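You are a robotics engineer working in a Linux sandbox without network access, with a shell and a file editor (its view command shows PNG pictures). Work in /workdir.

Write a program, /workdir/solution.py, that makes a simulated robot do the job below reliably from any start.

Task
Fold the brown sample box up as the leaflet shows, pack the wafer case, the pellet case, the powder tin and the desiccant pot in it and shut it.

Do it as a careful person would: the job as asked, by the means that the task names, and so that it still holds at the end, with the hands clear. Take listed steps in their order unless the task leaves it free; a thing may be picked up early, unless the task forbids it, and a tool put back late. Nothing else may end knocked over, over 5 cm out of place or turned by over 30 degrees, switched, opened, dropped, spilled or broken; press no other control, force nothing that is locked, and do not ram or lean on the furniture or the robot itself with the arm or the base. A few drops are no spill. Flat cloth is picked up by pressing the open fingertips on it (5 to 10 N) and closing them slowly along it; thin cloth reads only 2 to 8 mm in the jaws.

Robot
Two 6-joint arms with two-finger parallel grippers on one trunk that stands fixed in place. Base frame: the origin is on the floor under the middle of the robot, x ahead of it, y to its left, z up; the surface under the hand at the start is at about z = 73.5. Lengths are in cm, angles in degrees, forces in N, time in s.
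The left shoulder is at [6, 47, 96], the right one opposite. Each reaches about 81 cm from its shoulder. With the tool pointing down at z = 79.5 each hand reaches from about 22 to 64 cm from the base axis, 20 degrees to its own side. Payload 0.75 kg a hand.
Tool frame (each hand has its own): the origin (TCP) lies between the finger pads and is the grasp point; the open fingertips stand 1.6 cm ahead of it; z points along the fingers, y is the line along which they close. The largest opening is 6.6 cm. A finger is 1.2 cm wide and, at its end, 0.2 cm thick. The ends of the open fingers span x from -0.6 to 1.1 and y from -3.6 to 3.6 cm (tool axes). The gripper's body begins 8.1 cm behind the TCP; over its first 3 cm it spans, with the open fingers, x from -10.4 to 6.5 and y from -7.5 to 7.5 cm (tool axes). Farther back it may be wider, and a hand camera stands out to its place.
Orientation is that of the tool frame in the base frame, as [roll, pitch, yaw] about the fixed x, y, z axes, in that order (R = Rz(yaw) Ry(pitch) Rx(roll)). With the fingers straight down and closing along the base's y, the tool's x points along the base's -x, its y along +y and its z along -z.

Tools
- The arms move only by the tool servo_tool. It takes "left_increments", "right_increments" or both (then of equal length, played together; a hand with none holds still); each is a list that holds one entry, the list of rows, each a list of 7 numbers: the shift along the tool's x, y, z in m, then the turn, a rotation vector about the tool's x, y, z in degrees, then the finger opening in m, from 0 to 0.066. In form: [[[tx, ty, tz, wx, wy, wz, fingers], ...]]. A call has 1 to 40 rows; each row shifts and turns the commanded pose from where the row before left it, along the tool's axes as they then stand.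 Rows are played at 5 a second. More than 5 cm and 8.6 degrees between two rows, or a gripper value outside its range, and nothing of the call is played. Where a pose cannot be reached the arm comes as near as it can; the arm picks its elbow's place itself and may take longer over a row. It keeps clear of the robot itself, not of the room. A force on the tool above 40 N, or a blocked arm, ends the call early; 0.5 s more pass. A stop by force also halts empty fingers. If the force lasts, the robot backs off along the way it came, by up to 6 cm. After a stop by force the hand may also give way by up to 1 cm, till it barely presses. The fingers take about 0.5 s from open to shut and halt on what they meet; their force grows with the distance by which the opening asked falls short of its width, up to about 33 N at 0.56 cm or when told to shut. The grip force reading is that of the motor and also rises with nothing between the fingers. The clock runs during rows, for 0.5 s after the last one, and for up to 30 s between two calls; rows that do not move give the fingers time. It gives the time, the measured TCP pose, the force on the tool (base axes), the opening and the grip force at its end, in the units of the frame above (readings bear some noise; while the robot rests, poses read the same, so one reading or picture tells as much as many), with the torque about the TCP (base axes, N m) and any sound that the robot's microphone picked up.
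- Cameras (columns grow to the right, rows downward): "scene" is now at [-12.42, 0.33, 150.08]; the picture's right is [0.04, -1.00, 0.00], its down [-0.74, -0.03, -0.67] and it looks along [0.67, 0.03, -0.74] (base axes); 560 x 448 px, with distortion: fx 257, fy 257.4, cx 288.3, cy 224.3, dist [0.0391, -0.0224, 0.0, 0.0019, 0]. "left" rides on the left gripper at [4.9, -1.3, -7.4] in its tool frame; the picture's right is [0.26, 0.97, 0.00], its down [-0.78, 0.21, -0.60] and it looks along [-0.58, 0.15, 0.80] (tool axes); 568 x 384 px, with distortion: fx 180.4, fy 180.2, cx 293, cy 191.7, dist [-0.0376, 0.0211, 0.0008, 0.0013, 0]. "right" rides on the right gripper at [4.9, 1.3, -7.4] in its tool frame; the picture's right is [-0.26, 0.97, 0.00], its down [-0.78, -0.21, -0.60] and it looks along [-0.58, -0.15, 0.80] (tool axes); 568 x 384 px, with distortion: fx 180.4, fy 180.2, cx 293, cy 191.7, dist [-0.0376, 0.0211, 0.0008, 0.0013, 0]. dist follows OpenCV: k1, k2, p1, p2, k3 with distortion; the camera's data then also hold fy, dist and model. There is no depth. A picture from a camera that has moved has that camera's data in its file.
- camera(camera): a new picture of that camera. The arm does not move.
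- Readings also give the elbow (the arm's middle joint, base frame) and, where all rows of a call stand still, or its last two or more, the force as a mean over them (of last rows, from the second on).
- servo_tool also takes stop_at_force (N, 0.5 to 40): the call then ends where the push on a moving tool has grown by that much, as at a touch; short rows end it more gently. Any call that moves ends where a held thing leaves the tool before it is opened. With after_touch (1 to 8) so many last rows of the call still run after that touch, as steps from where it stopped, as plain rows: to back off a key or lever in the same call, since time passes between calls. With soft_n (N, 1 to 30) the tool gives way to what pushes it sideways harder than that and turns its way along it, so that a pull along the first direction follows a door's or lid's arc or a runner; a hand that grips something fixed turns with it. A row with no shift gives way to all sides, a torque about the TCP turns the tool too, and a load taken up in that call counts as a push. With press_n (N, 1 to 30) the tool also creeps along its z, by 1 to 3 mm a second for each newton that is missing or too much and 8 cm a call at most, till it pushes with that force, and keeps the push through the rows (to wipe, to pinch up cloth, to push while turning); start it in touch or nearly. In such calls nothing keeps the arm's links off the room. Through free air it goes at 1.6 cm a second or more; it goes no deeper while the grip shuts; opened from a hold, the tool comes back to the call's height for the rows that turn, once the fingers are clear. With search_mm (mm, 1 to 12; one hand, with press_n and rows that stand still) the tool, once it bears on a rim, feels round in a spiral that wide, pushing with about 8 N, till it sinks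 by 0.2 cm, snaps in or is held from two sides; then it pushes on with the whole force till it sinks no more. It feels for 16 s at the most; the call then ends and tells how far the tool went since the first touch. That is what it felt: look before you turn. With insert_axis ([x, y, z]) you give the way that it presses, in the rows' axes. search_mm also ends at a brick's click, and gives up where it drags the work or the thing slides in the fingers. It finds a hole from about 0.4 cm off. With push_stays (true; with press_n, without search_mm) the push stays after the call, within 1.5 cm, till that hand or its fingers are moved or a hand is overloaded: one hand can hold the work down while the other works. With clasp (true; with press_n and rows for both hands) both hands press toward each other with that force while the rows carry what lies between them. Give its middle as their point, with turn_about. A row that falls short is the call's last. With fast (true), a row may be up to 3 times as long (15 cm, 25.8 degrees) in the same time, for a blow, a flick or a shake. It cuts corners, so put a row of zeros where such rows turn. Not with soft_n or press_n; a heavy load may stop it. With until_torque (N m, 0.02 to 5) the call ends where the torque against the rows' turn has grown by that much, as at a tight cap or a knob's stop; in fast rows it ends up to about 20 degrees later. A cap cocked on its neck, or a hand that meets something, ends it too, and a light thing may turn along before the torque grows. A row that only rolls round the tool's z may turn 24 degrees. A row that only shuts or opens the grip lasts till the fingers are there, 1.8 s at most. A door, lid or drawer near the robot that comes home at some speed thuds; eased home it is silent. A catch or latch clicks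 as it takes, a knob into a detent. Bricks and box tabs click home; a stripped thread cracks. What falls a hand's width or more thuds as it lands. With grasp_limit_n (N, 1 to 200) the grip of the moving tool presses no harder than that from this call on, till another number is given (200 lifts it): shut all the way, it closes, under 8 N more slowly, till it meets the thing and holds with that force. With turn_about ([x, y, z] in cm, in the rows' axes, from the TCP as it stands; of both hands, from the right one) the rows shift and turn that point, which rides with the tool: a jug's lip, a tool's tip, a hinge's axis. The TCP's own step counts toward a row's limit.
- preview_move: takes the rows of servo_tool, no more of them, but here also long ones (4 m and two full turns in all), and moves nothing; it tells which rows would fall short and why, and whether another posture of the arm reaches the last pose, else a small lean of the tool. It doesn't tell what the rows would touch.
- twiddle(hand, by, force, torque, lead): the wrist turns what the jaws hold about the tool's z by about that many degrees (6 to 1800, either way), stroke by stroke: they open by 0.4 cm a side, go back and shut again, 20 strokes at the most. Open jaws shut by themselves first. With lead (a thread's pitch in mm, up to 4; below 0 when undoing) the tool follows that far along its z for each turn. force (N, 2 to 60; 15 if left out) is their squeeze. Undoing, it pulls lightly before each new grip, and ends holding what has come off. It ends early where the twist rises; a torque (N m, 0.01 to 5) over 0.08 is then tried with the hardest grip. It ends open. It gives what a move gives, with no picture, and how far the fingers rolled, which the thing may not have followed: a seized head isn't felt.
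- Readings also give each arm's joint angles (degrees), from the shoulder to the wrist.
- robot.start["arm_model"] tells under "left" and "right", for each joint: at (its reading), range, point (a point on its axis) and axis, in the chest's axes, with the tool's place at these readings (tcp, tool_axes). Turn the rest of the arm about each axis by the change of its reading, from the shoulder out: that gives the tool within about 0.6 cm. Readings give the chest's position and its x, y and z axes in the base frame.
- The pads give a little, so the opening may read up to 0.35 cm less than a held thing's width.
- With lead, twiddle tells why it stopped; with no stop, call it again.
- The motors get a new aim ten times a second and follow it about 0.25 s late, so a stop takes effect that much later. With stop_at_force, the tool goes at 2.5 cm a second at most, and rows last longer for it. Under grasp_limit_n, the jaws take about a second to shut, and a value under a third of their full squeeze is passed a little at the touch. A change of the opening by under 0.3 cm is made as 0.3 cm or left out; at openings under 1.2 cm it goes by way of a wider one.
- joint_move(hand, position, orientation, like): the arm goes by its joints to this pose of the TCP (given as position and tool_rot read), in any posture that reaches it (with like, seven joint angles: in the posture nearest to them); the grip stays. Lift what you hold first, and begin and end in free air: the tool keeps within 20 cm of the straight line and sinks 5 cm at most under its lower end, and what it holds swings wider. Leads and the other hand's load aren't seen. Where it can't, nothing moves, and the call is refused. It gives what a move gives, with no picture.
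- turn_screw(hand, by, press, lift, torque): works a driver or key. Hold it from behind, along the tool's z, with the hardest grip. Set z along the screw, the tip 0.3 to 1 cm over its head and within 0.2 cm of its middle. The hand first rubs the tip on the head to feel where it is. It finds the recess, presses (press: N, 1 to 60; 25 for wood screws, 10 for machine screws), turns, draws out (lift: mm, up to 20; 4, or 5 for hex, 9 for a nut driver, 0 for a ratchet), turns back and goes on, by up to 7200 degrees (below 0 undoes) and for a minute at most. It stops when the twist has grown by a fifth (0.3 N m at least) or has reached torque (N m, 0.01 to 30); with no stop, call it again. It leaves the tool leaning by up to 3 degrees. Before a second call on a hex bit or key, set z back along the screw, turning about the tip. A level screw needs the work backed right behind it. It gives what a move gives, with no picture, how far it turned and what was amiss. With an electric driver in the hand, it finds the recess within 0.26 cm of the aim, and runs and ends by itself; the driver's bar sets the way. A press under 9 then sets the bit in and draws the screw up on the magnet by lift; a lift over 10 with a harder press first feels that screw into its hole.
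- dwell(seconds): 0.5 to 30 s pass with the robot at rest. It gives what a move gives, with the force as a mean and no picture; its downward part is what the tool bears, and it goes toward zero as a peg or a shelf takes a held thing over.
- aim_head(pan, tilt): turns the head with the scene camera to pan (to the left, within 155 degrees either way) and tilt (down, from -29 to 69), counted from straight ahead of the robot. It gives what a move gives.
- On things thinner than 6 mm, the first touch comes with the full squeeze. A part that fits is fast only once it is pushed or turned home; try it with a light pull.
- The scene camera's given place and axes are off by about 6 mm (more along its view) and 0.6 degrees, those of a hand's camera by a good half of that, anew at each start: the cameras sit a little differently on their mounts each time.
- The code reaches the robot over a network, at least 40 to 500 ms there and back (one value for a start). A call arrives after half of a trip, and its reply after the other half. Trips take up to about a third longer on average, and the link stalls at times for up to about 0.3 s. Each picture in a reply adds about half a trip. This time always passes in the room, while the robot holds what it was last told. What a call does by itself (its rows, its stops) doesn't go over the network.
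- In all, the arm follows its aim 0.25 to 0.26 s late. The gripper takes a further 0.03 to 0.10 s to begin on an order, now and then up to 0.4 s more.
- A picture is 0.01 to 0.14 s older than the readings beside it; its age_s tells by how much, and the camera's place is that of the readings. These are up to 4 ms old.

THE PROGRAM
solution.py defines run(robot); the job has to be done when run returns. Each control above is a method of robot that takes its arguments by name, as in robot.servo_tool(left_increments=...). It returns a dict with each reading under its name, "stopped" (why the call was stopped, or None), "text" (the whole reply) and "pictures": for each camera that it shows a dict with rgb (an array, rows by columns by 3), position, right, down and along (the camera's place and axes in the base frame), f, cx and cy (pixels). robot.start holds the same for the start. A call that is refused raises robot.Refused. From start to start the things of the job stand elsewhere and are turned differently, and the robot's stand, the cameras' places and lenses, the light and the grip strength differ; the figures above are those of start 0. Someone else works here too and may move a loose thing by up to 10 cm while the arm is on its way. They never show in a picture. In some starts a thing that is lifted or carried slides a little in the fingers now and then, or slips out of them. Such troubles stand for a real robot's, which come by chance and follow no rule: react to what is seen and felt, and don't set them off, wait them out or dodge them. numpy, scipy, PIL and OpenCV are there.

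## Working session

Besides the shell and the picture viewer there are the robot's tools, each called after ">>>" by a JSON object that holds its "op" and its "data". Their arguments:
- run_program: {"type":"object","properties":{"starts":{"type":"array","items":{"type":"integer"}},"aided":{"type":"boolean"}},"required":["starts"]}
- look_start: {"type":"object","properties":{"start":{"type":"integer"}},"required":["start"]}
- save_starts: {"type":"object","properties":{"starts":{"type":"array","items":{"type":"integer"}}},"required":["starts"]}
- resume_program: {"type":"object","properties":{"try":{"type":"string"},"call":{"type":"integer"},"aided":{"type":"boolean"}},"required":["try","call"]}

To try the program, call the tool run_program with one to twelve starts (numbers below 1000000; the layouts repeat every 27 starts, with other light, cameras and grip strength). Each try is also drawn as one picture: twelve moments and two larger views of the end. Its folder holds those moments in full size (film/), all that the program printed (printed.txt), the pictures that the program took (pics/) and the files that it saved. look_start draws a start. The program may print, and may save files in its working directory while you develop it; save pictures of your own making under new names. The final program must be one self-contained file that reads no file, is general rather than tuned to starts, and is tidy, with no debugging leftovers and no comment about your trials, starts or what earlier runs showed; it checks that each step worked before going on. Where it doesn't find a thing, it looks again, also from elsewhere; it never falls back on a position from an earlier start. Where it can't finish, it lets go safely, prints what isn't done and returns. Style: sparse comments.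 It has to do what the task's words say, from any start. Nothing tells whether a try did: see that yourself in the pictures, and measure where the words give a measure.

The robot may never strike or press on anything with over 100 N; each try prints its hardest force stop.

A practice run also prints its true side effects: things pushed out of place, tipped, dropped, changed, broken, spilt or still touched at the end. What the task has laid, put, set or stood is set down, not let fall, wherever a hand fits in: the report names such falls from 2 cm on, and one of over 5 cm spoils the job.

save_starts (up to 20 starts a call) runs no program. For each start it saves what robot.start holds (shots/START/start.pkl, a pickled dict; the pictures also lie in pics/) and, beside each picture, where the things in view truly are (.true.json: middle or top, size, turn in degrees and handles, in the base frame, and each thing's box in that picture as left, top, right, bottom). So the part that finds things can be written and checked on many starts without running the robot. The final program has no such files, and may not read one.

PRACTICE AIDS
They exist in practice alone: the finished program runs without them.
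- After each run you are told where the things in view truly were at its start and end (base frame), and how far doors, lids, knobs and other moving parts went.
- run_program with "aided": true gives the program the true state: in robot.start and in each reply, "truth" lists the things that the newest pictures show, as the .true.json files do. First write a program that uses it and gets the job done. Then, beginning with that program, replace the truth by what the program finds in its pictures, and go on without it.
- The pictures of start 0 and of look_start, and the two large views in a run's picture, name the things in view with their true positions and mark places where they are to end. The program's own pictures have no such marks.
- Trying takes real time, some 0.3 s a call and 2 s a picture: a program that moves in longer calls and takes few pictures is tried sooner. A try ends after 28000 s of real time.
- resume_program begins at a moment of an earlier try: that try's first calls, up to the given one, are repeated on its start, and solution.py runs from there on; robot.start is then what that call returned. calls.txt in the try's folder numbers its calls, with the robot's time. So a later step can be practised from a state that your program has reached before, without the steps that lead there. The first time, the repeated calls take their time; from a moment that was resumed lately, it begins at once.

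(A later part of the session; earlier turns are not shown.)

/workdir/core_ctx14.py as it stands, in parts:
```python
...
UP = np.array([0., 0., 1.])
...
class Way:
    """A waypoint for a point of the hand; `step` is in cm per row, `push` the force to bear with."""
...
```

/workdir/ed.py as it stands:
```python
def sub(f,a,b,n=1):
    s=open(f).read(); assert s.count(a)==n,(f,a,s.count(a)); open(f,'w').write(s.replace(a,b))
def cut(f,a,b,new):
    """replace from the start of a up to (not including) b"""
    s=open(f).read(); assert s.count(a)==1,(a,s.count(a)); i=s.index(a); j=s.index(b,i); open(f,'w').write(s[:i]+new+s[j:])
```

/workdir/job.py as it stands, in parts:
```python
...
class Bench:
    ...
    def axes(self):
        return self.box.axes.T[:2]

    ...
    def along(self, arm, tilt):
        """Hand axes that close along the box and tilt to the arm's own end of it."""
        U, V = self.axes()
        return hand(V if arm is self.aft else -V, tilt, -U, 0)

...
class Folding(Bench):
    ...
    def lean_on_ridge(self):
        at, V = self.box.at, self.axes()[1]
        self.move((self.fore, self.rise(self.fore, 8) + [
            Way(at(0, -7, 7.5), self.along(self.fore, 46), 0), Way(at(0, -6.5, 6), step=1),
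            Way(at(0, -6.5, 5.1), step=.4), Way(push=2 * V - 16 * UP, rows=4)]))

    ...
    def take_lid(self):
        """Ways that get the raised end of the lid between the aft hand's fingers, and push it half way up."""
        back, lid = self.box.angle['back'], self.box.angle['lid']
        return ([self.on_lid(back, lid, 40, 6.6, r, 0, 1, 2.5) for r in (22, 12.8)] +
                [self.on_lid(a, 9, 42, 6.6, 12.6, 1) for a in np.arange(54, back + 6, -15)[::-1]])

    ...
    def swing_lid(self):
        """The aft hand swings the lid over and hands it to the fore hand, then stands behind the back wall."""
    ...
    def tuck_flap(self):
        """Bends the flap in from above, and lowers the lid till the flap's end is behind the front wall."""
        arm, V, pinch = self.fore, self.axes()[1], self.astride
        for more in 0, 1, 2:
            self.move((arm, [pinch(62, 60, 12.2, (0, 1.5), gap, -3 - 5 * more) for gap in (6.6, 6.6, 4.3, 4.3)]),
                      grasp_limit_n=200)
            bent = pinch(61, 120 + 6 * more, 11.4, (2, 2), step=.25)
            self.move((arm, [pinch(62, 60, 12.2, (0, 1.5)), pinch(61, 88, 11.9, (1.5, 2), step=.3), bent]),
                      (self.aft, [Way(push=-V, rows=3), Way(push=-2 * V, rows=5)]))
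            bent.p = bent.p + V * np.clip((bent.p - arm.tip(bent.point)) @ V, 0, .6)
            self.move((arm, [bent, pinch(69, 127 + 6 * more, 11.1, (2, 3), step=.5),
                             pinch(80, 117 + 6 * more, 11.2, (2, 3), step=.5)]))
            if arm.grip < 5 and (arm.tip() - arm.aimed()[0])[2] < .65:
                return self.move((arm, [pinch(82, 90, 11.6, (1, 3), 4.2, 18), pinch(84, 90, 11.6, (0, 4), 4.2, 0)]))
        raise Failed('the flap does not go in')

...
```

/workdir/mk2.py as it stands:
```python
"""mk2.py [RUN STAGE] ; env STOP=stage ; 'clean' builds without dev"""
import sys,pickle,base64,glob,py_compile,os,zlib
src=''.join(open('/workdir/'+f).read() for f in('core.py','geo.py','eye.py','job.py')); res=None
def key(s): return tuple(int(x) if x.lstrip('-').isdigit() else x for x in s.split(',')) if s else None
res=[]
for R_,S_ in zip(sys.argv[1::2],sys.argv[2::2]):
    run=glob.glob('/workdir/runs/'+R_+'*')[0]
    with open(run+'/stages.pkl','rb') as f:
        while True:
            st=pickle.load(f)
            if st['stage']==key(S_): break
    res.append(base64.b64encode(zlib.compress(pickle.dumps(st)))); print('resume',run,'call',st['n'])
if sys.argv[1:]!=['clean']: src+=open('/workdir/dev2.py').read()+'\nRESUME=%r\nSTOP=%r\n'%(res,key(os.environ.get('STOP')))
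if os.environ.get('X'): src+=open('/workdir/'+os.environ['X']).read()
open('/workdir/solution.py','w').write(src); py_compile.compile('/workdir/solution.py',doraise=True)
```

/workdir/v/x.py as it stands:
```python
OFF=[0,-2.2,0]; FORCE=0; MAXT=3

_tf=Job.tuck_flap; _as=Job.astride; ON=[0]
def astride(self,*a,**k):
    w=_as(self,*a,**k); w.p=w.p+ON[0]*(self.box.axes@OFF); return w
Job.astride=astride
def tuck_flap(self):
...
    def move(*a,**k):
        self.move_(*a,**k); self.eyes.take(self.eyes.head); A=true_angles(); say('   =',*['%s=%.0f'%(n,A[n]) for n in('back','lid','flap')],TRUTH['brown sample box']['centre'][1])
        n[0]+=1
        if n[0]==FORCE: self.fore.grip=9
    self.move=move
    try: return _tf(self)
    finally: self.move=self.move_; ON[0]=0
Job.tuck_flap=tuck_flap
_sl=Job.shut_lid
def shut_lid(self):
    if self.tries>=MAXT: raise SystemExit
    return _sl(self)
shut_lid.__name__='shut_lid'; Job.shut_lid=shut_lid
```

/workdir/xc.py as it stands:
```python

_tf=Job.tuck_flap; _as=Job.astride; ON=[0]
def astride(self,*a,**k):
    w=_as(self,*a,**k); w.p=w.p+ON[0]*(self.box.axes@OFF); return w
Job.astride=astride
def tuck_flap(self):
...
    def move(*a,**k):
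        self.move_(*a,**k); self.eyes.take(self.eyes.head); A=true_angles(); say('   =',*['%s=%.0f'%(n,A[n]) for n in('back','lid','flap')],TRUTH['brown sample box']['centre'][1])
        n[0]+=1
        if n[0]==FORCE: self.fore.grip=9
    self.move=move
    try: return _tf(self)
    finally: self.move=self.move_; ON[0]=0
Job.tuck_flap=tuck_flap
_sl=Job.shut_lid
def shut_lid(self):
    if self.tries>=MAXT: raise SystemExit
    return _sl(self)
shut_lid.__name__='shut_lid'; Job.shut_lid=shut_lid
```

```bash
cd /workdir && sed -n 578,830p job.py
```

```text
class Packing(Bench):
    def __init__(self, robot):
        super().__init__(robot)
        self.spots, self.yaws, self.packed = {}, {}, {}
        self.mistaken = {name: [] for name in THINGS}

    def sight(self, view, name, centre, half, least, scale=.1):
        """Looks for a thing in a picture, and notes where it is."""
        others = [spot for other, spot in self.spots.items() if other != name]
        score, spot, yaw = find_thing(view, self.box, name, centre, half, others + self.mistaken[name], scale)
        if score > least:
            self.spots[name], self.yaws[name] = spot, yaw
        return score > least

    def sweeps(self):
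        """Pictures of the table from the hands, and the point that each one is aimed at."""
        for arm in self.body.arms:
            for x, y in (36, 55), (50, 45), (52, 24), (36, 26), (45, 8):
                spot = np.array([x, -arm.sign * y, TABLE + 16])
                self.move((arm, [Way(spot, rz(atan2(*(spot - arm.shoulder)[1::-1])) @ DOWN, 6.6, step=4.5, give=30)]))
                yield self.eyes.take(arm)[0], spot + [5, 0, 0]
            self.aside()

    def take_stock(self, scene):
        """Finds the things that are still to pack."""
        self.table = bare_table(scene)
        missing = [name for name in THINGS if name not in self.packed]
        boxed = {name: self.spots[name] for name in missing if name in self.spots and self.inside(name)}
        for name in missing:
            self.spots.pop(name, None)
        for view in itertools.chain([scene], itertools.islice(self.scenes(), 1, None)):
            missing = [name for name in missing if not self.sight(view, name, (51, 2), (24, 62), .42, .2)]
            if not missing:
                return
        for view, centre in self.sweeps():
            missing = [name for name in missing if not self.sight(view, name, centre, (18, 14), .48)]
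            if not missing:
                return self.aside()
        for name in missing:
            if name not in boxed:
                self.mistaken[name] = []
                raise Failed('the %s is not to be seen' % name)
            self.spots[name] = boxed[name]

    def grip(self, name, arm, direct):
        """The handiest hand axes to take a thing with; if it goes `direct` into the box, upright and by its width."""
        spot, (length, width) = self.spots[name], THINGS[name][:2]
        home = atan2(*(arm.shoulder - spot)[1::-1])
        step = 30 if not width else 180 if direct and length != width else 90
        walls = [p for p in self.box.rim() if p[2] > TABLE + 1]
        grips = []
        for lean in (10, 14, 18) if direct else range(5, 41, 5):
            for swing in wrap(np.arange(0, 360, step) + (self.yaws[name] - home if width else 0)):
                side, across = rz(home + swing).T[:2]
                R = hand(across, 0, side, lean)
                if abs(swing) < 95 and arm.reach(self.hold(spot, R) - .3 * (UP + side), R, GRIP, 0) is not None:
                    tips = spot + np.outer([-4, 4], across)
                    room = min([np.linalg.norm((tips - p)[:, :2], axis=1).min() - 3 * (n in THINGS)
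                                for n, p in [*self.spots.items(), *enumerate(walls)] if n != name], default=9)
                    grips.append((abs(swing) / 60 + abs(lean - self.lean(arm)) / 10 + 3 * max(1.5 - room, 0), R))
        return min(grips, key=lambda g: g[0])[1] if grips else None

    @staticmethod
    def hold(spot, R):
        """Where the grip goes for a thing that stands on the table."""
        return np.array([spot[0], spot[1], TABLE + 1.15 + .45 * np.hypot(*R[:2, 2])])

    def lean(self, arm):
        return 18 if arm is self.aft else 10

    def plan(self, name, packing):
        """The arm and hand axes to take a thing with, and whether it can go into the box like that."""
        arms = self.body.arms[::1 if sum(p[1] > self.spots[name][1] for p in self.spots.values()) < 2 else -1]
        for arm, direct in itertools.product(arms, (packing, False)):
            R = self.grip(name, arm, direct)
            if R is not None:
                return arm, R, direct
        raise Failed('the %s is out of reach' % name)

    def approach(self, name, packing):
        """Hovers over a thing till the hand's own picture has it where it was thought to be."""
        last = None
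        for _ in range(4):
            arm, R, direct = self.plan(name, packing)
            if last not in (None, arm):
                self.aside()
            spot, yaw, last = self.spots[name], self.yaws[name], arm
            self.move((arm, self.rise(arm, 10) + [Way(self.hold(spot, R) + 9 * UP, R, 6.6, step=4.5, point=GRIP),
                                                  Way(self.hold(spot, R) + 6.5 * UP, point=GRIP)]))
            view = self.eyes.take(arm)[0]
            if not (self.sight(view, name, spot, (12, 12), .45) or self.sight(view, name, spot, (3, 3), .33)):
                self.mistaken[name] = self.mistaken[name][-1:] + [spot]
                raise Failed('the %s is not where it was' % name)
            plan, moved = self.plan(name, packing), np.linalg.norm(self.spots[name] - spot)
            if plan[0] is arm and moved < 1.5 and np.linalg.norm(rotvec(plan[1] @ R.T)) < 25:
                break
        self.mistaken[name] = []
        return plan

    def holds(self, arm, name):
        return any(size and abs(arm.opening + .15 - size) < .55 for size in THINGS[name][:2])

    def carry(self, name, arm, R, goal, S, height):
        """Takes a thing up and sets it down at `goal`, turned to the hand axes S; it goes low where it can."""
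        def way(p=None, R=None, **options):
            return Way(p, R, point=GRIP, give=6, **options)

        def set_down(p):
            self.move((arm, [way(p + UP, step=1.5), way(p, push=-3 * UP, step=.4), way(push=-3 * UP)]))
            held = self.holds(arm, name)
            self.move((arm, [way(gap=arm.opening + .8, rows=2), Way(p + 7 * UP, step=1.5, point=GRIP)]))
            return held
        start = self.hold(self.spots[name], R)
        self.move((arm, [way(start + 3 * UP, R, step=2), way(start, step=1), way(),
                         way(gap=(THINGS[name][1] or THINGS[name][0]) - 1.5, rows=4), way(rows=2)]), grasp_limit_n=12)
        if not self.holds(arm, name):
            raise Failed('the fingers missed the %s' % name)
        path = np.linspace(start, goal, 25)
        walls = np.array([p for p in self.box.rim() if p[2] > TABLE + 1] + [[0, 0, 0]])
        near = np.linalg.norm((path[:, None] - walls)[..., :2], axis=2).min(1) < 9
        climb = max(near.argmax() - 2, 0) if near.any() else 24
        swing = atan2(*(goal - arm.shoulder)[1::-1]) - atan2(*(start - arm.shoulder)[1::-1])
        half = rz(swing * climb / 24) @ turn(rotvec(rz(-swing) @ S @ R.T) * climb / 24) @ R
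        try:
            self.move((arm, [way(start + 3.2 * UP, step=2), way(path[climb] + 3.2 * UP, half),
                             way(path[climb] + height * UP), way(goal + height * UP, S)]), laden=True)
            if not self.holds(arm, name) or not set_down(goal):
                raise Failed('the %s slipped' % name)
        except Failed:
            if arm.grip > 3 and self.holds(arm, name):
                here = arm.aimed(GRIP)[0]
                self.move((arm, [Way([*here[:2], start[2] + height], point=GRIP),
                                 Way(start + height * UP, R, point=GRIP)]))
                set_down(start)
            raise
        finally:
            self.spots[name][:2] = arm.tip(GRIP)[:2]

    def clearance(self, spots):
        """How far spots lie outside all that the box and the fingers are yet to pass over."""
        boxes = [self.box]
        if not self.box.angle['front']:
            boxes += map(self.place, ('near side', 'far side', 'walls'))
        corners = np.vstack([box.corners() for box in boxes] + [self.place('packing').corners()] +
                            [self.place('walls').at(3.5, -22)] * (not self.locked()))
        hull = ConvexHull(corners[:, :2]).equations
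        return (np.asarray(spots)[..., :2] @ hull[:, :2].T + hull[:, 2]).max(-1)

    def park(self, name, arm, R):
        """Moves a thing to a bare spot that is out of the way and within easy reach."""
        spots, room, _ = self.table
        spot, reach = self.spots[name], np.linalg.norm((spots - arm.shoulder)[:, :2], axis=1)
        others = [np.linalg.norm((spots - p)[:, :2], axis=1) for other, p in self.spots.items() if other != name]
        lack = np.maximum([7 - self.clearance(spots), 6 - room, 10 - np.min(others, 0), reach - 50, 35 - reach,
                           35 - spots[:, 0]], 0).sum(0)
        goal = spots[(30 * lack + np.linalg.norm((spots - spot)[:, :2], axis=1)).argmin()]
        S = rz(wrap(atan2(*(arm.shoulder - goal)[1::-1]) - atan2(R[1, 0], R[0, 0]))) @ R
        self.carry(name, arm, R, self.hold(goal, R), S, 7.5 if self.box.angle['near side'] else 3.2)

    def make_room(self):
        """Clears the things out of the box's way."""
        for _ in range(8):
            self.take_stock(self.find_box())
            crowding = [name for name in THINGS if name not in self.packed and not self.inside(name)
                        and self.clearance(self.spots[name]) < 4.5]
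            if not crowding:
                return True
            name = max(crowding, key=lambda name: self.clearance(self.spots[name]))
            arm, R, _ = self.approach(name, False)
            self.park(name, arm, R)

    def inside(self, name):
        u, v, _ = (self.spots[name] - self.box.at(0, 0)) @ self.box.axes
        return self.locked() and abs(u) < 6.5 and abs(v) < 6

    def pack(self, name):
        self.doubts = []
        free = set(SLOTS) - set(self.packed.values())
        if not self.inside(name):
            arm, R, direct = self.approach(name, True)
            if not direct:
                self.park(name, arm, R)
                return False
            wide = (THINGS[name][1] or THINGS[name][0]) > 4
            slot = min(free, key=lambda s: 2 * ((s[1] > 0) != (arm is self.aft)) + ((s[0] < 0) != wide))
            self.move(self.withdraw(self.aft if arm is self.fore else self.fore))
            goal = self.hold(self.box.at(*slot), R) + CARD * UP
            self.carry(name, arm, R, goal, self.across(arm, self.lean(arm)), 6.5)
        self.move(*[(arm, self.rise(arm, 10) + [Way(self.box.at(-2, v, 10), self.along(arm, 22), 6.6)])
                    for arm, v in ((self.fore, -10), (self.aft, 12))])
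        self.look()
        if self.inside(name):
            self.packed[name] = min(free, key=lambda s: np.linalg.norm(self.box.at(*s) - self.spots[name]))
        return name in self.packed


# ---------------------------------------------------------------- the job

class Job(Folding, Packing):
    def regroup(self, step):
        """Gets clear after a mishap, and sees afresh how things stand."""
        self.let_go()
        if step not in (self.calibrate, self.make_room):
            self.make_room()
            self.part()
            self.look()

    def until(self, step, *arguments):
        """Repeats a step till its own check is met."""
        upset = False
        for self.tries in range(7):
            try:
                if upset:
                    self.regroup(step)
                upset = False
                if step(*arguments):
                    return True
            except Failed as trouble:
                upset = True
                print('Trying again:', trouble)
        return False

    def ready(self):
        self.part()
        return bool(self.look())

    def run(self):
        steps = [('find the blank', self.calibrate), ('make room', self.make_room), ('get ready', self.ready),
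                 ('fold the near side up', self.fold_side, -1), ('fold the far side up', self.fold_side, 1),
                 ('fold the back ears in', self.fold_ears, 'back'), ('fold the front ears in', self.fold_ears, 'front'),
                 ('lock the front wall', self.lock_front),
                 ('fold the far wing up', self.fold_wing, 1), ('fold the near wing up', self.fold_wing, -1),
                 ('fold the flap up', self.fold_lid_flap), ('square the back ears', self.tuck_ears),
                 *[('pack the ' + name, self.pack, name)
                   for name in ('wafer case', 'pellet case', 'powder tin', 'desiccant pot')],
                 ('raise the back wall', self.raise_back), ('shut the lid', self.shut_lid)]
        while steps and self.until(*steps[0][1:]):
            steps.pop(0)
        try:
            if steps:
                self.let_go()
            self.aside()
        except Failed as trouble:
            steps.append(('take the hands away (%s)' % trouble,))
        print('Not done: ' + '; '.join(step[0] for step in steps) if steps else 'The box is folded, packed and shut.')


def run(robot):
    Job(robot).run()
```

```bash
cd /workdir && ls -d */ | tail -20; ls tries 2>/dev/null | tail; cat xc.sh xs.sh; ls x*.py; sed -n 520,540p job_ctx14.py
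```

```text
__pycache__/
pics/
runs/
shots/
start0/
v/
#!/bin/bash
(echo "OFF=$1; FORCE=${2:-0}; MAXT=${3:-1}"; cat xc.py) > v/x.py; X=v/x.py python3 mk2.py 064_start221 shut_lid
#!/bin/bash
grep -aE "^ \. [0-9]+ [0-9.]+ r|^   =|FAIL|LOOK|^#|^END|CRASH" runs/$1*/log.txt | sed -E 's/^ \. ([0-9]+) [0-9.]+ r aim/\1/; s/push \[[^]]*\] //; s/ z [0-9.]+ [0-9.]+//' | tr '\n' '~' | sed 's/~   =/ =/g' | tr '~' '\n' | cut -c1-140
x1.py
x2.py
x3.py
xa.py
xb.py
xc.py
xl.py
xr.py
        """The aft hand swings the lid over and hands it to the fore hand, then stands behind the back wall."""
        at, V, fore, aft, push, pinch = self.box.at, self.axes()[1], self.fore, self.aft, self.on_lid, self.astride
        back, lid = self.box.angle['back'], self.box.angle['lid']
        self.lean_on_ridge()
        if lid < 25:
            self.move((aft, self.take_lid() + [push(70, 12, 46, 6.6, 12.5, 1.5), push(89, 18, 54, 6.6, 12.2, 1.5),
                                               push(90, 38, 57, 6.6, 11.5, 1.5), push(90, 46, 57, 0, 10.5, 1.5)]))
        else:      # a lid that has been down is too limp to take the back wall along
            arc = [push(a, lid, 55, 0, .8, 2) for a in (back, 70, 90)]
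            self.move((aft, [push(back, lid, 55, 0, .8, 0, 7, 3), *arc, Way(push=-V - 7 * UP, rows=3)]))
        self.move((fore, [Way(rows=2), Way(at(0, -7.5, 7), step=1), Way(at(0, -11, 8)),
                          Way(at(1.5, -12, 16), self.along(fore, 20)), pinch(55, 73, 12.3, (0, 0), 6.6, 12, 4, 2.5)]))
        if lid < 25:
            self.move((aft, [push(90, 55, 55, 0, 10.3, 1.8)]))
        self.move((fore, [pinch(55, 73, 12.3, (0, 1), 6.6, 12), pinch(64, 73, 12.3, (0, 1.5), 6.6, 12)]))
        self.move((aft, [push(90, 55, 55, 0, 9 if lid < 25 else 1, 0, 1.5),
                         Way(at(1.5, 11, 9), self.along(aft, 40), step=2), Way(at(1.5, 10, 3.6), step=2),
                         Way(at(1.5, 8.1, 3.6), push=-V, step=.5)]))

    def tuck_flap(self):
        """Bends the flap in from above, and lowers the lid till the flap's end is behind the front wall."""
```

```bash
cd /workdir && ls runs | tail -12; ls runs/071*; cat xc.py; awk '/def swing_lid/,/def shut_lid/' runs/071*/solution.py 2>/dev/null; ./xs.sh 071 | tail -45
```

```text
063_start238
064_start221
064_start237
064_start238
065_start221
066_start221
067_start221
068_start221
069_start221
070_start221
071_start221
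072_start221
calls.txt
film
film.png
log.txt
pics
printed.txt
solution.py
stages.pkl
views.pkl

_tf=Job.tuck_flap; _as=Job.astride; ON=[0]
def astride(self,*a,**k):
    w=_as(self,*a,**k); w.p=w.p+ON[0]*(self.box.axes@OFF); return w
Job.astride=astride
def tuck_flap(self):
    self.move_=self.move; ON[0]=self.tries==0; n=[0]
    def move(*a,**k):
        self.move_(*a,**k); self.eyes.take(self.eyes.head); A=true_angles(); say('   =',*['%s=%.0f'%(n,A[n]) for n in('back','lid','flap')],TRUTH['brown sample box']['centre'][1])
        n[0]+=1
        if n[0]==FORCE: self.fore.grip=9
    self.move=move
    try: return _tf(self)
    finally: self.move=self.move_; ON[0]=0
Job.tuck_flap=tuck_flap
_sl=Job.shut_lid
def shut_lid(self):
    if self.tries>=MAXT: raise SystemExit
    return _sl(self)
shut_lid.__name__='shut_lid'; Job.shut_lid=shut_lid
    def swing_lid(self):
        """The aft hand swings the lid over and hands it to the fore hand, then stands behind the back wall.

        A lid that has been down is too limp to keep the back wall up, so the aft hand then bears on that wall."""
        at, V, fore, aft, push, pinch = self.box.at, self.axes()[1], self.fore, self.aft, self.on_lid, self.astride
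        back, lid = self.box.angle['back'], self.box.angle['lid']
        over = [Way(rows=2), Way(at(0, -7.5, 7), step=1), Way(at(0, -11, 8)), Way(at(1.5, -12, 16), self.along(fore, 20))]
        self.lean_on_ridge()
        if lid > 25:
            arc = [push(a, lid, 50, 0, 1.3, 2) for a in (back, 70, 90)]
            self.move((aft, [push(back, lid, 50, 0, 1.3, 0, 7, 3), *arc, Way(push=-3 * V - 16 * UP, rows=4)]))
            return self.move((fore, over + [pinch(53, 73, 11.3, (0, 0), 6.6, 5, 4, 2.5), pinch(53, 73, 11.3, (0, 1), 6.6, 5),
                                            pinch(64, 73, 12.3, (0, 1.5), 6.6, 5)]))
        self.move((aft, self.take_lid() + [push(70, 12, 46, 6.6, 12.5, 1.5), push(89, 18, 54, 6.6, 12.2, 1.5),
                                           push(90, 38, 57, 6.6, 11.5, 1.5), push(90, 46, 57, 0, 10.5, 1.5)]))
        self.move((fore, over + [pinch(55, 73, 12.3, (0, 0), 6.6, 12, 4, 2.5)]))
        self.move((aft, [push(90, 55, 55, 0, 10.3, 1.8)]))
        self.move((fore, [pinch(55, 73, 12.3, (0, 1), 6.6, 12), pinch(64, 73, 12.3, (0, 1.5), 6.6, 12)]))
        self.move((aft, [push(90, 55, 55, 0, 9, 0, 1.5), Way(at(1.5, 11, 9), self.along(aft, 40), step=2),
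                         Way(at(1.5, 10, 3.6), step=2), Way(at(1.5, 8.1, 3.6), push=-V, step=.5)]))

    def tuck_flap(self):
        """Bends the flap in from above, and lowers the lid till the flap's end is behind the front wall."""
        arm, V, pinch, hold = self.fore, self.axes()[1], self.astride, self.aft.push
        for more in 0, 1, 2:
            self.move((arm, [pinch(62, 60, 12.2, (0, 1.5), gap, -3 - 5 * more) for gap in (6.6, 6.6, 4.3, 4.3)]),
                      grasp_limit_n=200)
            bent = pinch(61, 120 + 6 * more, 11.4, (2, 2), step=.25)
            self.move((arm, [pinch(62, 60, 12.2, (0, 1.5)), pinch(61, 88, 11.9, (1.5, 2), step=.3), bent]),
                      (self.aft, [Way(push=hold, rows=3), Way(push=hold - V, rows=5)]))
            bent.p = bent.p + V * np.clip((bent.p - arm.tip(bent.point)) @ V, 0, .6)
            self.move((arm, [bent, pinch(69, 127 + 6 * more, 11.1, (2, 3), step=.5),
                             pinch(80, 117 + 6 * more, 11.2, (2, 3), step=.5)]))
            if arm.grip < 5 and (arm.tip() - arm.aimed()[0])[2] < .65:
                return self.move((arm, [pinch(82, 90, 11.6, (1, 3), 4.2, 18), pinch(84, 90, 11.6, (0, 4), 4.2, 0)]))
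        raise Failed('the flap does not go in')

    def shut_lid(self):
499 [-0.  -6.5  5.1] err [-0.02 -0.01 -0.26] F [ 4.  0. 16.] gap 0.0 18.6
501 [ 1.5  -5.95 15.56] err [-0.33  0.04 -0.41] F [-8. -6. -1.] gap 6.61 0.2
503 [ 1.5  -6.41  9.93] err [-0.29  0.15 -0.36] F [2. 2. 3.] gap 6.61 0.1
505 [ 1.5  -7.23 11.05] err [-0.04 -0.29 -0.36] F [-8. -8.  0.] gap 4.3 0.7 = back=89 lid=63 flap=53 -6.6
507 [ 1.5  -5.65  9.98] err [-0.38  0.06 -0.74] F [ 9.  5. -3.] gap 3.11 0.9 = back=88 lid=71 flap=69 -3.8
509 [ 1.5  -6.67  6.03] err [-0.01 -0.01 -0.01] F [ 0. -3.  9.] gap 3.36 0.1 = back=90 lid=82 flap=61 -3.7
511 [ 1.5  -8.08  6.46] err [-0.35  0.12 -0.45] F [-7. -4.  2.] gap 4.2 0.7 = back=90 lid=85 flap=40 -3.8
513 [ 1.5  -5.59  5.04] err [ 0.3  -0.6   0.23] F [-0. -2. 22.] gap 3.25 0.0
514 [ -0. -10.  13.] err [-0.08  0.02 -0.6 ] F [ 9.  8. -4.] gap 3.36 0.2
515 [ -2.99 -12.    12.  ] err [-0.06 -0.07 -0.34] F [ 8.  5. -2.] gap 3.36 0.0
LOOK 518 3 0.56 [42.7 -4.  -0.6] d [-0.3 -0.2 -0.6] back=46/59 lid=50/50 flap=85/25 nFE=84/90 nBE=84/89 fFE=82/90 fBE=84/89
519 [ 0.  -6.5  5.1] err [ 0.03 -0.1  -0.27] F [ 4.  1. 16.] gap 0.0 19.4
521 [ 1.5  -6.47 10.32] err [-0.2  -0.02 -0.91] F [10.  8. -1.] gap 6.61 0.0
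522 [ 1.5  -5.03 11.05] err [-0.15 -0.07 -0.49] F [-8. -9. -0.] gap 4.3 0.0 = back=87 lid=90 flap=22 -3.8
524 [ 1.5  -3.45  9.98] err [-0.65  0.39 -0.96] F [ 9.  6. -3.] gap 3.11 0.1 = back=87 lid=90 flap=22 -3.8
526 [ 1.5  -4.47  6.03] err [-0.42  0.74  0.39] F [-1. -2. 11.] gap 3.29 0.0 = back=87 lid=92 flap=-16 -3.8
528 [ 1.5  -5.88  6.46] err [-0.29 -0.2  -0.73] F [-8. -8.  2.] gap 4.2 0.2 = back=88 lid=91 flap=1 -3.8
530 [ 1.5  -5.59  5.04] err [-0.12 -0.37  0.18] F [-6. -6. 20.] gap 3.39 0.1
531 [ -0. -10.  13.] err [-0.13  0.02 -0.47] F [ 8.  6. -1.] gap 3.39 0.6
532 [ -2.53 -12.    12.  ] err [-0.09 -0.04 -0.26] F [ 7.  4. -2.] gap 3.39 0.0
LOOK 535 3 0.56 [42.5 -3.9 -0.5] d [-0.4 -0.1 -0.5] back=47/84 lid=49/54 flap=85/5 nFE=84/90 nBE=84/88 fFE=82/90
536 [-0.  -6.5  5.1] err [-0.07 -0.06 -0.27] F [ 1. -0. 18.] gap 0.0 18.2
538 [ 1.5  -6.47 10.32] err [-0.23 -0.16 -0.97] F [ 9.  9. -2.] gap 6.61 0.0
539 [ 1.5  -5.03 11.05] err [-0.12 -0.12 -0.49] F [-9. -9. -0.] gap 4.34 0.0 = back=87 lid=92 flap=-2 -3.7
541 [ 1.5  -3.45  9.98] err [-0.72  0.37 -0.91] F [ 8.  6. -3.] gap 3.15 0.0 = back=87 lid=92 flap=-2 -3.7
543 [ 1.5  -4.47  6.03] err [-0.63  0.77  0.25] F [-0. -2. 10.] gap 3.25 0.1 = back=87 lid=92 flap=-23 -3.7
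545 [ 1.5  -5.88  6.46] err [-0.31 -0.23 -0.78] F [-8. -8.  1.] gap 4.23 0.0 = back=88 lid=91 flap=1 -3.7
547 [ 1.5  -5.59  5.04] err [-0.14 -0.17  0.13] F [-2. -2. 22.] gap 3.43 0.4
548 [ -0. -10.  13.] err [-0.16  0.1  -0.61] F [ 8.  8. -2.] gap 3.43 0.1
549 [ -2.44 -12.    12.  ] err [-0.1   0.08 -0.41] F [ 8.  5. -2.] gap 3.43 0.0
LOOK 552 3 0.55 [42.4 -3.9 -0.7] d [-0.3 -0.2 -0.7] back=47/84 lid=48/54 flap=85/4 nFE=84/90 nBE=84/88 fFE=83/90
END 1019.1 front=89 top=89 inner=90 back=84 lid=54 flap=4 nS=89 nFE=90 nBE=88 nW=88 fS=89 fFE=90 fBE=86 fW=88 pel[2.8 3.9 1.2] des[ 3.6 -2.2
```

```bash
cd /workdir && python3 - <<'E'
from ed import *
cut('job.py','    def swing_lid(self):','    def tuck_flap(self):','''    def swing_lid(self):
        """The aft hand swings the lid over and hands it to the fore hand, then stands behind the back wall.

        A lid that has been down is too limp to keep the back wall up, so the aft hand then bears on that wall."""
        at, V, fore, aft, push, pinch = self.box.at, self.axes()[1], self.fore, self.aft, self.on_lid, self.astride
        back, lid = self.box.angle['back'], self.box.angle['lid']
        over = [Way(rows=2), Way(at(0, -7.5, 7), step=1), Way(at(0, -11, 8)),
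                Way(at(1.5, -12, 16), self.along(fore, 20))]
        self.lean_on_ridge()
        if lid > 25:
            arc = [push(a, lid, 50, 0, .6, 2) for a in (back, 70, 90)]
            self.move((aft, [push(back, lid, 50, 0, .6, 0, 7, 3), *arc, Way(push=-3 * V - 12 * UP, rows=4)]))
            return self.move((fore, over + [pinch(53, 73, 11.3, (0, 0), 6.6, 5, 4, 2.5),
                                            pinch(53, 73, 11.3, (0, 1), 6.6, 5),
                                            pinch(64, 73, 12.3, (0, 1.5), 6.6, 5)]))
        self.move((aft, self.take_lid() + [push(70, 12, 46, 6.6, 12.5, 1.5), push(89, 18, 54, 6.6, 12.2, 1.5),
                                           push(90, 38, 57, 6.6, 11.5, 1.5), push(90, 46, 57, 0, 10.5, 1.5)]))
        self.move((fore, over + [pinch(55, 73, 12.3, (0, 0), 6.6, 12, 4, 2.5)]))
        self.move((aft, [push(90, 55, 55, 0, 10.3, 1.8)]))
        self.move((fore, [pinch(55, 73, 12.3, (0, 1), 6.6, 12), pinch(64, 73, 12.3, (0, 1.5), 6.6, 12)]))
        self.move((aft, [push(90, 55, 55, 0, 9, 0, 1.5), Way(at(1.5, 11, 9), self.along(aft, 40), step=2),
                         Way(at(1.5, 10, 3.6), step=2), Way(at(1.5, 8.1, 3.6), push=-V, step=.5)]))

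''')
sub('job.py',"        arm, V, pinch = self.fore, self.axes()[1], self.astride\n        for more","        arm, V, pinch, hold = self.fore, self.axes()[1], self.astride, self.aft.push\n        for more")
sub('job.py',"(self.aft, [Way(push=-V, rows=3), Way(push=-2 * V, rows=5)]))","(self.aft, [Way(push=hold, rows=3), Way(push=hold - V, rows=5)]))")
E
sed -n 518,565p job.py; ./xc.sh "[0,-2.2,0]" 0 2
```

```text
        return Way(top + clear * (UP - V / 7), R, gap, force[0] * V - force[1] * UP, step=step, point=finger(R, V, gap))

    def swing_lid(self):
        """The aft hand swings the lid over and hands it to the fore hand, then stands behind the back wall.

        A lid that has been down is too limp to keep the back wall up, so the aft hand then bears on that wall."""
        at, V, fore, aft, push, pinch = self.box.at, self.axes()[1], self.fore, self.aft, self.on_lid, self.astride
        back, lid = self.box.angle['back'], self.box.angle['lid']
        over = [Way(rows=2), Way(at(0, -7.5, 7), step=1), Way(at(0, -11, 8)),
                Way(at(1.5, -12, 16), self.along(fore, 20))]
        self.lean_on_ridge()
        if lid > 25:
            arc = [push(a, lid, 50, 0, .6, 2) for a in (back, 70, 90)]
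            self.move((aft, [push(back, lid, 50, 0, .6, 0, 7, 3), *arc, Way(push=-3 * V - 12 * UP, rows=4)]))
            return self.move((fore, over + [pinch(53, 73, 11.3, (0, 0), 6.6, 5, 4, 2.5),
                                            pinch(53, 73, 11.3, (0, 1), 6.6, 5),
                                            pinch(64, 73, 12.3, (0, 1.5), 6.6, 5)]))
        self.move((aft, self.take_lid() + [push(70, 12, 46, 6.6, 12.5, 1.5), push(89, 18, 54, 6.6, 12.2, 1.5),
                                           push(90, 38, 57, 6.6, 11.5, 1.5), push(90, 46, 57, 0, 10.5, 1.5)]))
        self.move((fore, over + [pinch(55, 73, 12.3, (0, 0), 6.6, 12, 4, 2.5)]))
        self.move((aft, [push(90, 55, 55, 0, 10.3, 1.8)]))
        self.move((fore, [pinch(55, 73, 12.3, (0, 1), 6.6, 12), pinch(64, 73, 12.3, (0, 1.5), 6.6, 12)]))
        self.move((aft, [push(90, 55, 55, 0, 9, 0, 1.5), Way(at(1.5, 11, 9), self.along(aft, 40), step=2),
                         Way(at(1.5, 10, 3.6), step=2), Way(at(1.5, 8.1, 3.6), push=-V, step=.5)]))

    def tuck_flap(self):
        """Bends the flap in from above, and lowers the lid till the flap's end is behind the front wall."""
        arm, V, pinch, hold = self.fore, self.axes()[1], self.astride, self.aft.push
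        for more in 0, 1, 2:
            self.move((arm, [pinch(62, 60, 12.2, (0, 1.5), gap, -3 - 5 * more) for gap in (6.6, 6.6, 4.3, 4.3)]),
                      grasp_limit_n=200)
            bent = pinch(61, 120 + 6 * more, 11.4, (2, 2), step=.25)
            self.move((arm, [pinch(62, 60, 12.2, (0, 1.5)), pinch(61, 88, 11.9, (1.5, 2), step=.3), bent]),
                      (self.aft, [Way(push=hold, rows=3), Way(push=hold - V, rows=5)]))
            bent.p = bent.p + V * np.clip((bent.p - arm.tip(bent.point)) @ V, 0, .6)
            self.move((arm, [bent, pinch(69, 127 + 6 * more, 11.1, (2, 3), step=.5),
                             pinch(80, 117 + 6 * more, 11.2, (2, 3), step=.5)]))
            if arm.grip < 5 and (arm.tip() - arm.aimed()[0])[2] < .65:
                return self.move((arm, [pinch(82, 90, 11.6, (1, 3), 4.2, 18), pinch(84, 90, 11.6, (0, 4), 4.2, 0)]))
        raise Failed('the flap does not go in')

    def shut_lid(self):
        self.doubts, press = [LID], self.astride
        if self.box.angle['back'] + self.box.angle['lid'] < 155:
            self.swing_lid()
            self.tuck_flap()
        else:
            self.move((self.fore, [press(84, 90, 11.6, (0, 0), 3.4, 0, 4, 3)]))
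resume /workdir/runs/064_start221 call 498
```

>>> {"op": "resume_program", "data": {"try": "064_start221", "call": 498, "aided": true}}

```text
start 221: the program ran to its end; ended at 1000 s after 43 calls; force stops 0; side effects: courier box flap is still touched; picture: runs/073_start221/film.png
truly, at the start (base frame, cm): brown sample box middle [46.3, 3.4, 73.6], turned 3.0 degrees; wafer case middle [40.8, 45.2, 74.4], turned -163.0 degrees; brown sample box inside top [46.3, 3.6, 73.8], turned 3.0 degrees; pellet case middle [55.6, 37.8, 74.4], turned 36.0 degrees; powder tin middle [46.0, -20.0, 74.5], turned -151.0 degrees; desiccant pot middle [34.8, -15.5, 74.5], turned 0.0 degrees; brown sample box lid middle [45.5, 23.0, 73.6], turned to 0.0 degrees (shut 90.0, open 0.0); brown sample box left lid wing middle [35.9, 22.9, 73.6], turned to 0.0 degrees (shut 90.0, open 0.0); brown sample box lid flap middle [45.1, 32.1, 73.6], turned to 0.0 degrees (shut 90.0, open 0.0); brown sample box back wall middle [45.9, 13.5, 73.6], turned to -0.0 degrees (shut 90.0, open 0.0); brown sample box left back ear middle [35.4, 12.9, 73.6], turned to 0.0 degrees (shut 90.0, open 0.0); brown sample box right lid wing middle [55.0, 23.7, 73.6], turned to 0.0 degrees (shut 90.0, open 0.0); brown sample box right back ear middle [56.4, 13.9, 73.6], turned to 0.0 degrees (shut 90.0, open 0.0); brown sample box left front ear middle [36.3, -7.3, 73.6], turned to -0.0 degrees (shut 90.0, open 0.0); brown sample box left side middle [35.8, 2.9, 73.6], turned to -0.0 degrees (shut 90.0, open 0.0); brown sample box front wall middle [46.8, -6.7, 73.6], turned to -0.0 degrees (shut 90.0, open 0.0)
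truly, at the end (base frame, cm): brown sample box middle [43.4, -5.9, 73.6], turned 8.0 degrees; powder tin middle [40.8, -8.7, 74.8], turned -88.0 degrees; brown sample box lid flap middle [44.4, -12.5, 85.2], turned to 0.3 degrees (shut 90.0, open 0.0); brown sample box wall top middle [44.4, -13.2, 78.5], turned to 87.4 degrees (shut 90.0, open 0.0); brown sample box left front ear middle [39.2, -13.9, 76.1], turned to 89.6 degrees (shut 90.0, open 0.0); brown sample box front wall middle [44.5, -13.5, 76.1], turned to 89.4 degrees (shut 90.0, open 0.0); brown sample box inner wall middle [44.4, -12.8, 76.1], turned to 91.8 degrees (shut 90.0, open 0.0); brown sample box left lid wing middle [35.7, -6.4, 79.9], turned to 88.4 degrees (shut 90.0, open 0.0); brown sample box lid middle [43.2, -4.3, 81.4], turned to 71.0 degrees (shut 90.0, open 0.0); brown sample box left side middle [35.3, -7.0, 76.1], turned to 89.2 degrees (shut 90.0, open 0.0); brown sample box right lid wing middle [51.0, -4.3, 79.9], turned to 88.5 degrees (shut 90.0, open 0.0); brown sample box right side middle [51.5, -4.8, 76.1], turned to 89.2 degrees (shut 90.0, open 0.0); brown sample box left back ear middle [37.0, 0.6, 76.1], turned to 89.2 degrees (shut 90.0, open 0.0); brown sample box back wall middle [42.4, 1.9, 76.1], turned to 84.5 degrees (shut 90.0, open 0.0); box leaflet middle [72.5, 9.4, 86.8], turned -86.0 degrees; stained membrane middle [82.5, -27.0, 75.6], turned 0.0 degrees
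truly, parts that move: brown sample box lid turns from 90 (shut) to 0 (open) degrees: 0 at the start, 0 to 92.7 on the way, 71 at the end; brown sample box left lid wing turns from 90 (shut) to 0 (open) degrees: 0 at the start, 0 to 90.4 on the way, 88.4 at the end; brown sample box lid flap turns from 90 (shut) to 0 (open) degrees: 0 at the start, -32 to 68.3 on the way, 0.3 at the end; brown sample box back wall turns from 90 (shut) to 0 (open) degrees: -0 at the start, -0 to 90.5 on the way, 84.5 at the end; brown sample box left back ear turns from 90 (shut) to 0 (open) degrees: 0 at the start, 0 to 90 on the way, 89.2 at the end; brown sample box right lid wing turns from 90 (shut) to 0 (open) degrees: 0 at the start, 0 to 90.2 on the way, 88.5 at the end; brown sample box right back ear turns from 90 (shut) to 0 (open) degrees: 0 at the start, 0 to 90 on the way, 89.1 at the end; brown sample box left front ear turns from 90 (shut) to 0 (open) degrees: -0 at the start, -0 to 90.5 on the way, 89.6 at the end
```

```bash
cd /workdir; ./xs.sh 073 | tail -45; grep -aE "^ \. [0-9]+ [0-9.]+ l" runs/073*/log.txt | cut -c1-170 | tail -22
```

```text
499 [-0.  -6.5  5.1] err [-0.02 -0.01 -0.26] F [ 4.  0. 16.] gap 0.0 18.6
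501 [ 1.5  -5.95 15.56] err [-0.35 -0.01 -0.41] F [-8. -6. -1.] gap 6.61 0.2
503 [ 1.5  -6.41  9.93] err [-0.33  0.16 -0.39] F [3. 2. 3.] gap 6.61 0.1
505 [ 1.5  -7.23 11.05] err [-0.07 -0.2  -0.29] F [-8. -8. -0.] gap 4.3 0.3 = back=90 lid=62 flap=52 -6.4
507 [ 1.5  -5.65  9.98] err [-0.3   0.04 -0.71] F [ 8.  4. -2.] gap 3.11 0.3 = back=87 lid=72 flap=68 -3.9
509 [ 1.5  -6.67  6.03] err [-0.07  0.05  0.02] F [ 0. -2.  9.] gap 3.36 0.0 = back=90 lid=82 flap=60 -3.8
511 [ 1.5  -8.08  6.46] err [-0.29  0.13 -0.39] F [-6. -4.  2.] gap 4.17 0.8 = back=90 lid=85 flap=40 -3.8
513 [ 1.5  -5.59  5.04] err [ 0.26 -0.64  0.19] F [-0. -3. 22.] gap 3.36 0.0
514 [ -0. -10.  13.] err [-0.16  0.09 -0.58] F [ 9.  8. -4.] gap 3.43 0.2
515 [ -2.99 -12.    12.  ] err [-0.07  0.04 -0.37] F [ 8.  5. -2.] gap 3.43 0.0
LOOK 518 3 0.56 [42.7 -4.  -0.2] d [-0.3 -0.2 -0.2] back=46/84 lid=50/50 flap=85/27 nFE=84/90 nBE=84/88 fFE=82/90 fBE=84/89
519 [-0.  -6.5  5.1] err [ 0.01 -0.04 -0.27] F [ 4.  2. 17.] gap 0.0 17.6
521 [ 1.5  -6.47 10.32] err [-0.24  0.12 -0.89] F [10.  8. -1.] gap 6.61 0.0
522 [ 1.5  -5.03 11.05] err [ 0.95 -1.25 -0.23] F [ -7. -11.   3.] gap 4.44 3.9 = back=84 lid=71 flap=8 -3.7
524 [ 1.5  -3.45  9.98] err [ 1.59 -1.75 -0.31] F [10. -3.  3.] gap 3.25 6.8 = back=87 lid=87 flap=28 -3.2
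526 [ 1.5  -4.47  6.03] err [ 1.64 -1.97 -0.56] F [ 4. -8.  4.] gap 3.22 5.7 = back=87 lid=90 flap=25 -2.8
528 [ 1.5  -5.01 11.24] err [-0.02 -0.22 -0.49] F [-10. -10.  -0.] gap 4.3 0.1 = back=84 lid=70 flap=24 -3.7
530 [ 1.5  -3.31  9.98] err [-0.49  0.12 -0.86] F [ 9.  5. -3.] gap 2.83 0.0 = back=86 lid=80 flap=34 -3.5
532 [ 1.5  -4.33  6.07] err [-0.49  0.82  0.37] F [-1. -2. 10.] gap 3.04 0.0 = back=87 lid=92 flap=-7 -3.5
534 [ 1.5  -5.88  6.46] err [-0.37 -0.2  -0.73] F [-7. -7.  1.] gap 4.23 0.0 = back=89 lid=88 flap=10 -5.9
536 [ 1.5  -5.59  5.04] err [-0.05 -0.22 -0.11] F [-1. -0. 15.] gap 3.36 0.0
537 [ -0. -10.  13.] err [-0.25  0.06 -0.57] F [ 8.  8. -1.] gap 3.43 0.4
538 [ -2.65 -12.    12.  ] err [-0.07  0.04 -0.35] F [ 7.  5. -3.] gap 3.43 0.0
LOOK 541 3 0.49 [43.2 -6.   7.4] d [-0.2 -0.1 -0.6] back=84/84 lid=72/71 flap=85/0 nFE=84/90 nBE=84/89 fFE=83/90 fBE=84/89
END 1000.0 front=89 top=87 inner=92 back=84 lid=71 flap=0 nS=89 nFE=90 nBE=89 nW=88 fS=89 fFE=90 fBE=89 fW=88 pel[2.9 4.  1.2] des[ 3.8 -2.3
 . 500 936.8 l aim [-2.    0.25 12.37] err [-0.35 -0.22 -0.51] push [ 0. -1. -1.] F [ 1. -1.  4.] gap 0.0 19.6 z 11.86 11.86
 . 502 941.2 l aim [-2.   -0.66 11.01] err [-0.11  0.04 -0.61] push [ 0. -1. -1.] F [-5.  5.  3.] gap 0.0 19.2 z 10.40 10.40
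 . 504 946.8 l aim [1.5 8.1 3.6] err [-0.13  0.02 -0.44] push [ 0. -1.  0.] F [-6.  4.  3.] gap 0.0 20.1 z 3.16 3.16
 . 507 951.2 l aim [1.5 8.1 3.6] err [-0.05 -0.14 -0.38] push [ 0. -2.  0.] F [-3.  4.  2.] gap 0.0 18.9 z 3.22 3.22
 . 514 960.8 l aim [-0. 16. 11.] err [-0.03  0.1  -0.62] push [0. 0. 0.] F [ 6. -4. -5.] gap 0.0 19.6 z 10.38 10.38
 . 515 962.4 l aim [-2.24 30.   12.  ] err [ 0.12 -0.03 -0.18] push [0. 0. 0.] F [ 5. -2. -3.] gap 0.0 20.0 z 11.82 11.82
 . 520 971.2 l aim [-2.    7.33  5.47] err [ 0.02  0.17 -0.37] push [ -0.  -3. -12.] F [ 2.  0. 15.] gap 0.0 19.5 z 5.10 5.10
 . 524 980.4 l aim [-2.    7.33  5.47] err [-0.66  1.48 -2.71] push [ -0.  -4. -12.] F [-4. 12.  2.] gap 0.0 19.7 z 2.76 2.76
 . 530 989.1 l aim [-2.    7.33  5.47] err [-1.39  0.61 -2.6 ] push [ -0.  -4. -12.] F [0. 1. 1.] gap 0.0 19.3 z 2.87 2.87
 . 537 998.2 l aim [-0. 16. 11.] err [-0.02  0.21 -0.51] push [0. 0. 0.] F [ 6. -4. -4.] gap 0.0 19.5 z 10.49 10.49
 . 538 1000.0 l aim [-2.8 30.  12. ] err [ 0.04  0.09 -0.3 ] push [0. 0. 0.] F [ 6. -2. -3.] gap 0.0 19.7 z 11.70 11.70
```

```bash
cd /workdir && ./xc.sh "[0,0,0]" 0 1
```

```text
resume /workdir/runs/064_start221 call 498
```

>>> {"op": "resume_program", "data": {"try": "064_start221", "call": 498, "aided": true}}

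```text
start 221: the program ran to its end; ended at 966 s after 21 calls; force stops 0; side effects: none; picture: runs/074_start221/film.png
truly, at the start (base frame, cm): brown sample box middle [46.3, 3.4, 73.6], turned 3.0 degrees; wafer case middle [40.8, 45.2, 74.4], turned -163.0 degrees; brown sample box inside top [46.3, 3.6, 73.8], turned 3.0 degrees; pellet case middle [55.6, 37.8, 74.4], turned 36.0 degrees; powder tin middle [46.0, -20.0, 74.5], turned -151.0 degrees; desiccant pot middle [34.8, -15.5, 74.5], turned 0.0 degrees; brown sample box lid middle [45.5, 23.0, 73.6], turned to 0.0 degrees (shut 90.0, open 0.0); brown sample box left lid wing middle [35.9, 22.9, 73.6], turned to 0.0 degrees (shut 90.0, open 0.0); brown sample box lid flap middle [45.1, 32.1, 73.6], turned to 0.0 degrees (shut 90.0, open 0.0); brown sample box back wall middle [45.9, 13.5, 73.6], turned to -0.0 degrees (shut 90.0, open 0.0); brown sample box left back ear middle [35.4, 12.9, 73.6], turned to 0.0 degrees (shut 90.0, open 0.0); brown sample box right lid wing middle [55.0, 23.7, 73.6], turned to 0.0 degrees (shut 90.0, open 0.0); brown sample box right back ear middle [56.4, 13.9, 73.6], turned to 0.0 degrees (shut 90.0, open 0.0); brown sample box left front ear middle [36.3, -7.3, 73.6], turned to -0.0 degrees (shut 90.0, open 0.0); brown sample box left side middle [35.8, 2.9, 73.6], turned to -0.0 degrees (shut 90.0, open 0.0); brown sample box front wall middle [46.8, -6.7, 73.6], turned to -0.0 degrees (shut 90.0, open 0.0)
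truly, at the end (base frame, cm): brown sample box middle [42.8, -4.4, 73.6], turned 0.0 degrees; brown sample box inside top [42.8, -4.2, 73.8], turned 0.0 degrees; brown sample box wall top middle [42.8, -11.8, 78.5], turned to 89.2 degrees (shut 90.0, open 0.0); brown sample box front wall middle [42.8, -12.1, 76.1], turned to 89.4 degrees (shut 90.0, open 0.0); relief valve middle [63.0, 66.5, 75.5], turned 180.0 degrees; brown sample box inner wall middle [42.8, -11.4, 76.1], turned to 91.2 degrees (shut 90.0, open 0.0); brown sample box lid flap middle [42.8, -11.0, 76.4], turned to 85.5 degrees (shut 90.0, open 0.0); column lid middle [56.1, 74.5, 74.5], turned 180.0 degrees
truly, parts that move: brown sample box lid turns from 90 (shut) to 0 (open) degrees: 0 at the start, 0 to 92.9 on the way, 92.8 at the end; brown sample box left lid wing turns from 90 (shut) to 0 (open) degrees: 0 at the start, 0 to 90.4 on the way, 89.5 at the end; brown sample box lid flap turns from 90 (shut) to 0 (open) degrees: 0 at the start, 0 to 103.7 on the way, 85.5 at the end; brown sample box back wall turns from 90 (shut) to 0 (open) degrees: -0 at the start, -0 to 90.5 on the way, 87.4 at the end; brown sample box left back ear turns from 90 (shut) to 0 (open) degrees: 0 at the start, 0 to 90 on the way, 89.5 at the end; brown sample box right lid wing turns from 90 (shut) to 0 (open) degrees: 0 at the start, 0 to 90.2 on the way, 89.5 at the end; brown sample box right back ear turns from 90 (shut) to 0 (open) degrees: 0 at the start, 0 to 90 on the way, 89.5 at the end; brown sample box left front ear turns from 90 (shut) to 0 (open) degrees: -0 at the start, -0 to 90.1 on the way, 89.6 at the end
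The box is folded, packed and shut.
```

```bash
cd /workdir; ./xs.sh 074 | tail -45; grep -aE "^ \. [0-9]+ [0-9.]+ l" runs/074*/log.txt | cut -c1-170 | tail -22
```

```text
499 [-0.  -6.5  5.1] err [-0.02 -0.01 -0.26] F [ 4.  0. 16.] gap 0.0 18.6
501 [ 1.5  -5.95 15.56] err [-0.28  0.01 -0.4 ] F [-8. -6. -0.] gap 6.61 0.0
503 [ 1.5  -6.41  9.93] err [-0.3   0.23 -0.34] F [2. 2. 3.] gap 6.61 0.1
505 [ 1.5  -5.03 11.05] err [ 0.01 -0.35 -0.42] F [ -8. -10.  -0.] gap 4.3 0.1 = back=90 lid=63 flap=52 -4.5
507 [ 1.5  -3.45  9.98] err [-0.04 -0.38 -0.8 ] F [ 9.  2. -1.] gap 3.11 1.2 = back=85 lid=73 flap=104 -3.7
509 [ 1.5  -4.47  6.03] err [ 0.12 -0.13 -0.08] F [ 1. -2.  9.] gap 3.33 0.0 = back=87 lid=85 flap=100 -3.5
511 [ 1.5  -5.88  6.46] err [-0.38  0.08 -0.57] F [-7. -7.  1.] gap 4.2 0.0 = back=87 lid=89 flap=90 -4.4
513 [ 1.5  -5.59  5.04] err [-0.26 -0.15 -0.1 ] F [ 0.  0. 20.] gap 3.5 2.5
514 [ -0. -10.  13.] err [-0.18  0.05 -0.47] F [ 9.  8. -4.] gap 3.39 0.2
515 [ -2.99 -12.    12.  ] err [-0.06  0.08 -0.32] F [ 8.  5. -2.] gap 3.39 0.0
LOOK 518 3 0.61 [42.6 -4.5 -0.5] d [-0.2 -0.1 -0.5] back=87/87 lid=91/93 nFE=84/90 nBE=84/90 fFE=82/90 fBE=84/90
519 [-10.24 -42.59  22.5 ] err [-0.1   0.21  0.11] F [7. 0. 0.] gap 6.58 0.0
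END 965.8 front=89 top=89 inner=91 back=87 lid=93 flap=86 nS=89 nFE=90 nBE=90 nW=90 fS=89 fFE=90 fBE=90 fW=90 pel[2.7 3.8 1.2] des[ 3.4 -2.4
 . 500 937.0 l aim [-2.    0.25 12.37] err [-0.29 -0.07 -0.61] push [ 0. -1. -1.] F [-0.  1.  3.] gap 0.0 19.6 z 11.76 11.76
 . 502 941.4 l aim [-2.   -0.66 11.01] err [-0.15  0.04 -0.69] push [ 0. -1. -1.] F [-5.  6.  4.] gap 0.0 19.5 z 10.31 10.31
 . 504 947.0 l aim [1.5 8.1 3.6] err [ 0.04  0.04 -0.46] push [ 0. -1.  0.] F [-6.  4.  3.] gap 0.0 19.4 z 3.14 3.14
 . 507 951.4 l aim [1.5 8.1 3.6] err [ 0.21  0.24 -0.57] push [ 0. -2.  0.] F [-6.  7.  3.] gap 0.0 19.8 z 3.03 3.03
 . 514 960.8 l aim [-0. 16. 11.] err [-0.01  0.1  -0.67] push [0. 0. 0.] F [ 6. -3. -5.] gap 0.0 19.6 z 10.33 10.33
 . 515 962.4 l aim [-2.24 30.   12.  ] err [ 0.03  0.02 -0.38] push [0. 0. 0.] F [ 5. -2. -3.] gap 0.0 20.0 z 11.62 11.62
 . 519 965.8 l aim [-11.1  51.4  22.5] err [0.17 0.11 0.04] push [0. 0. 0.] F [ 6. -1. -1.] gap 6.58 0.1 z 22.52 22.55
```

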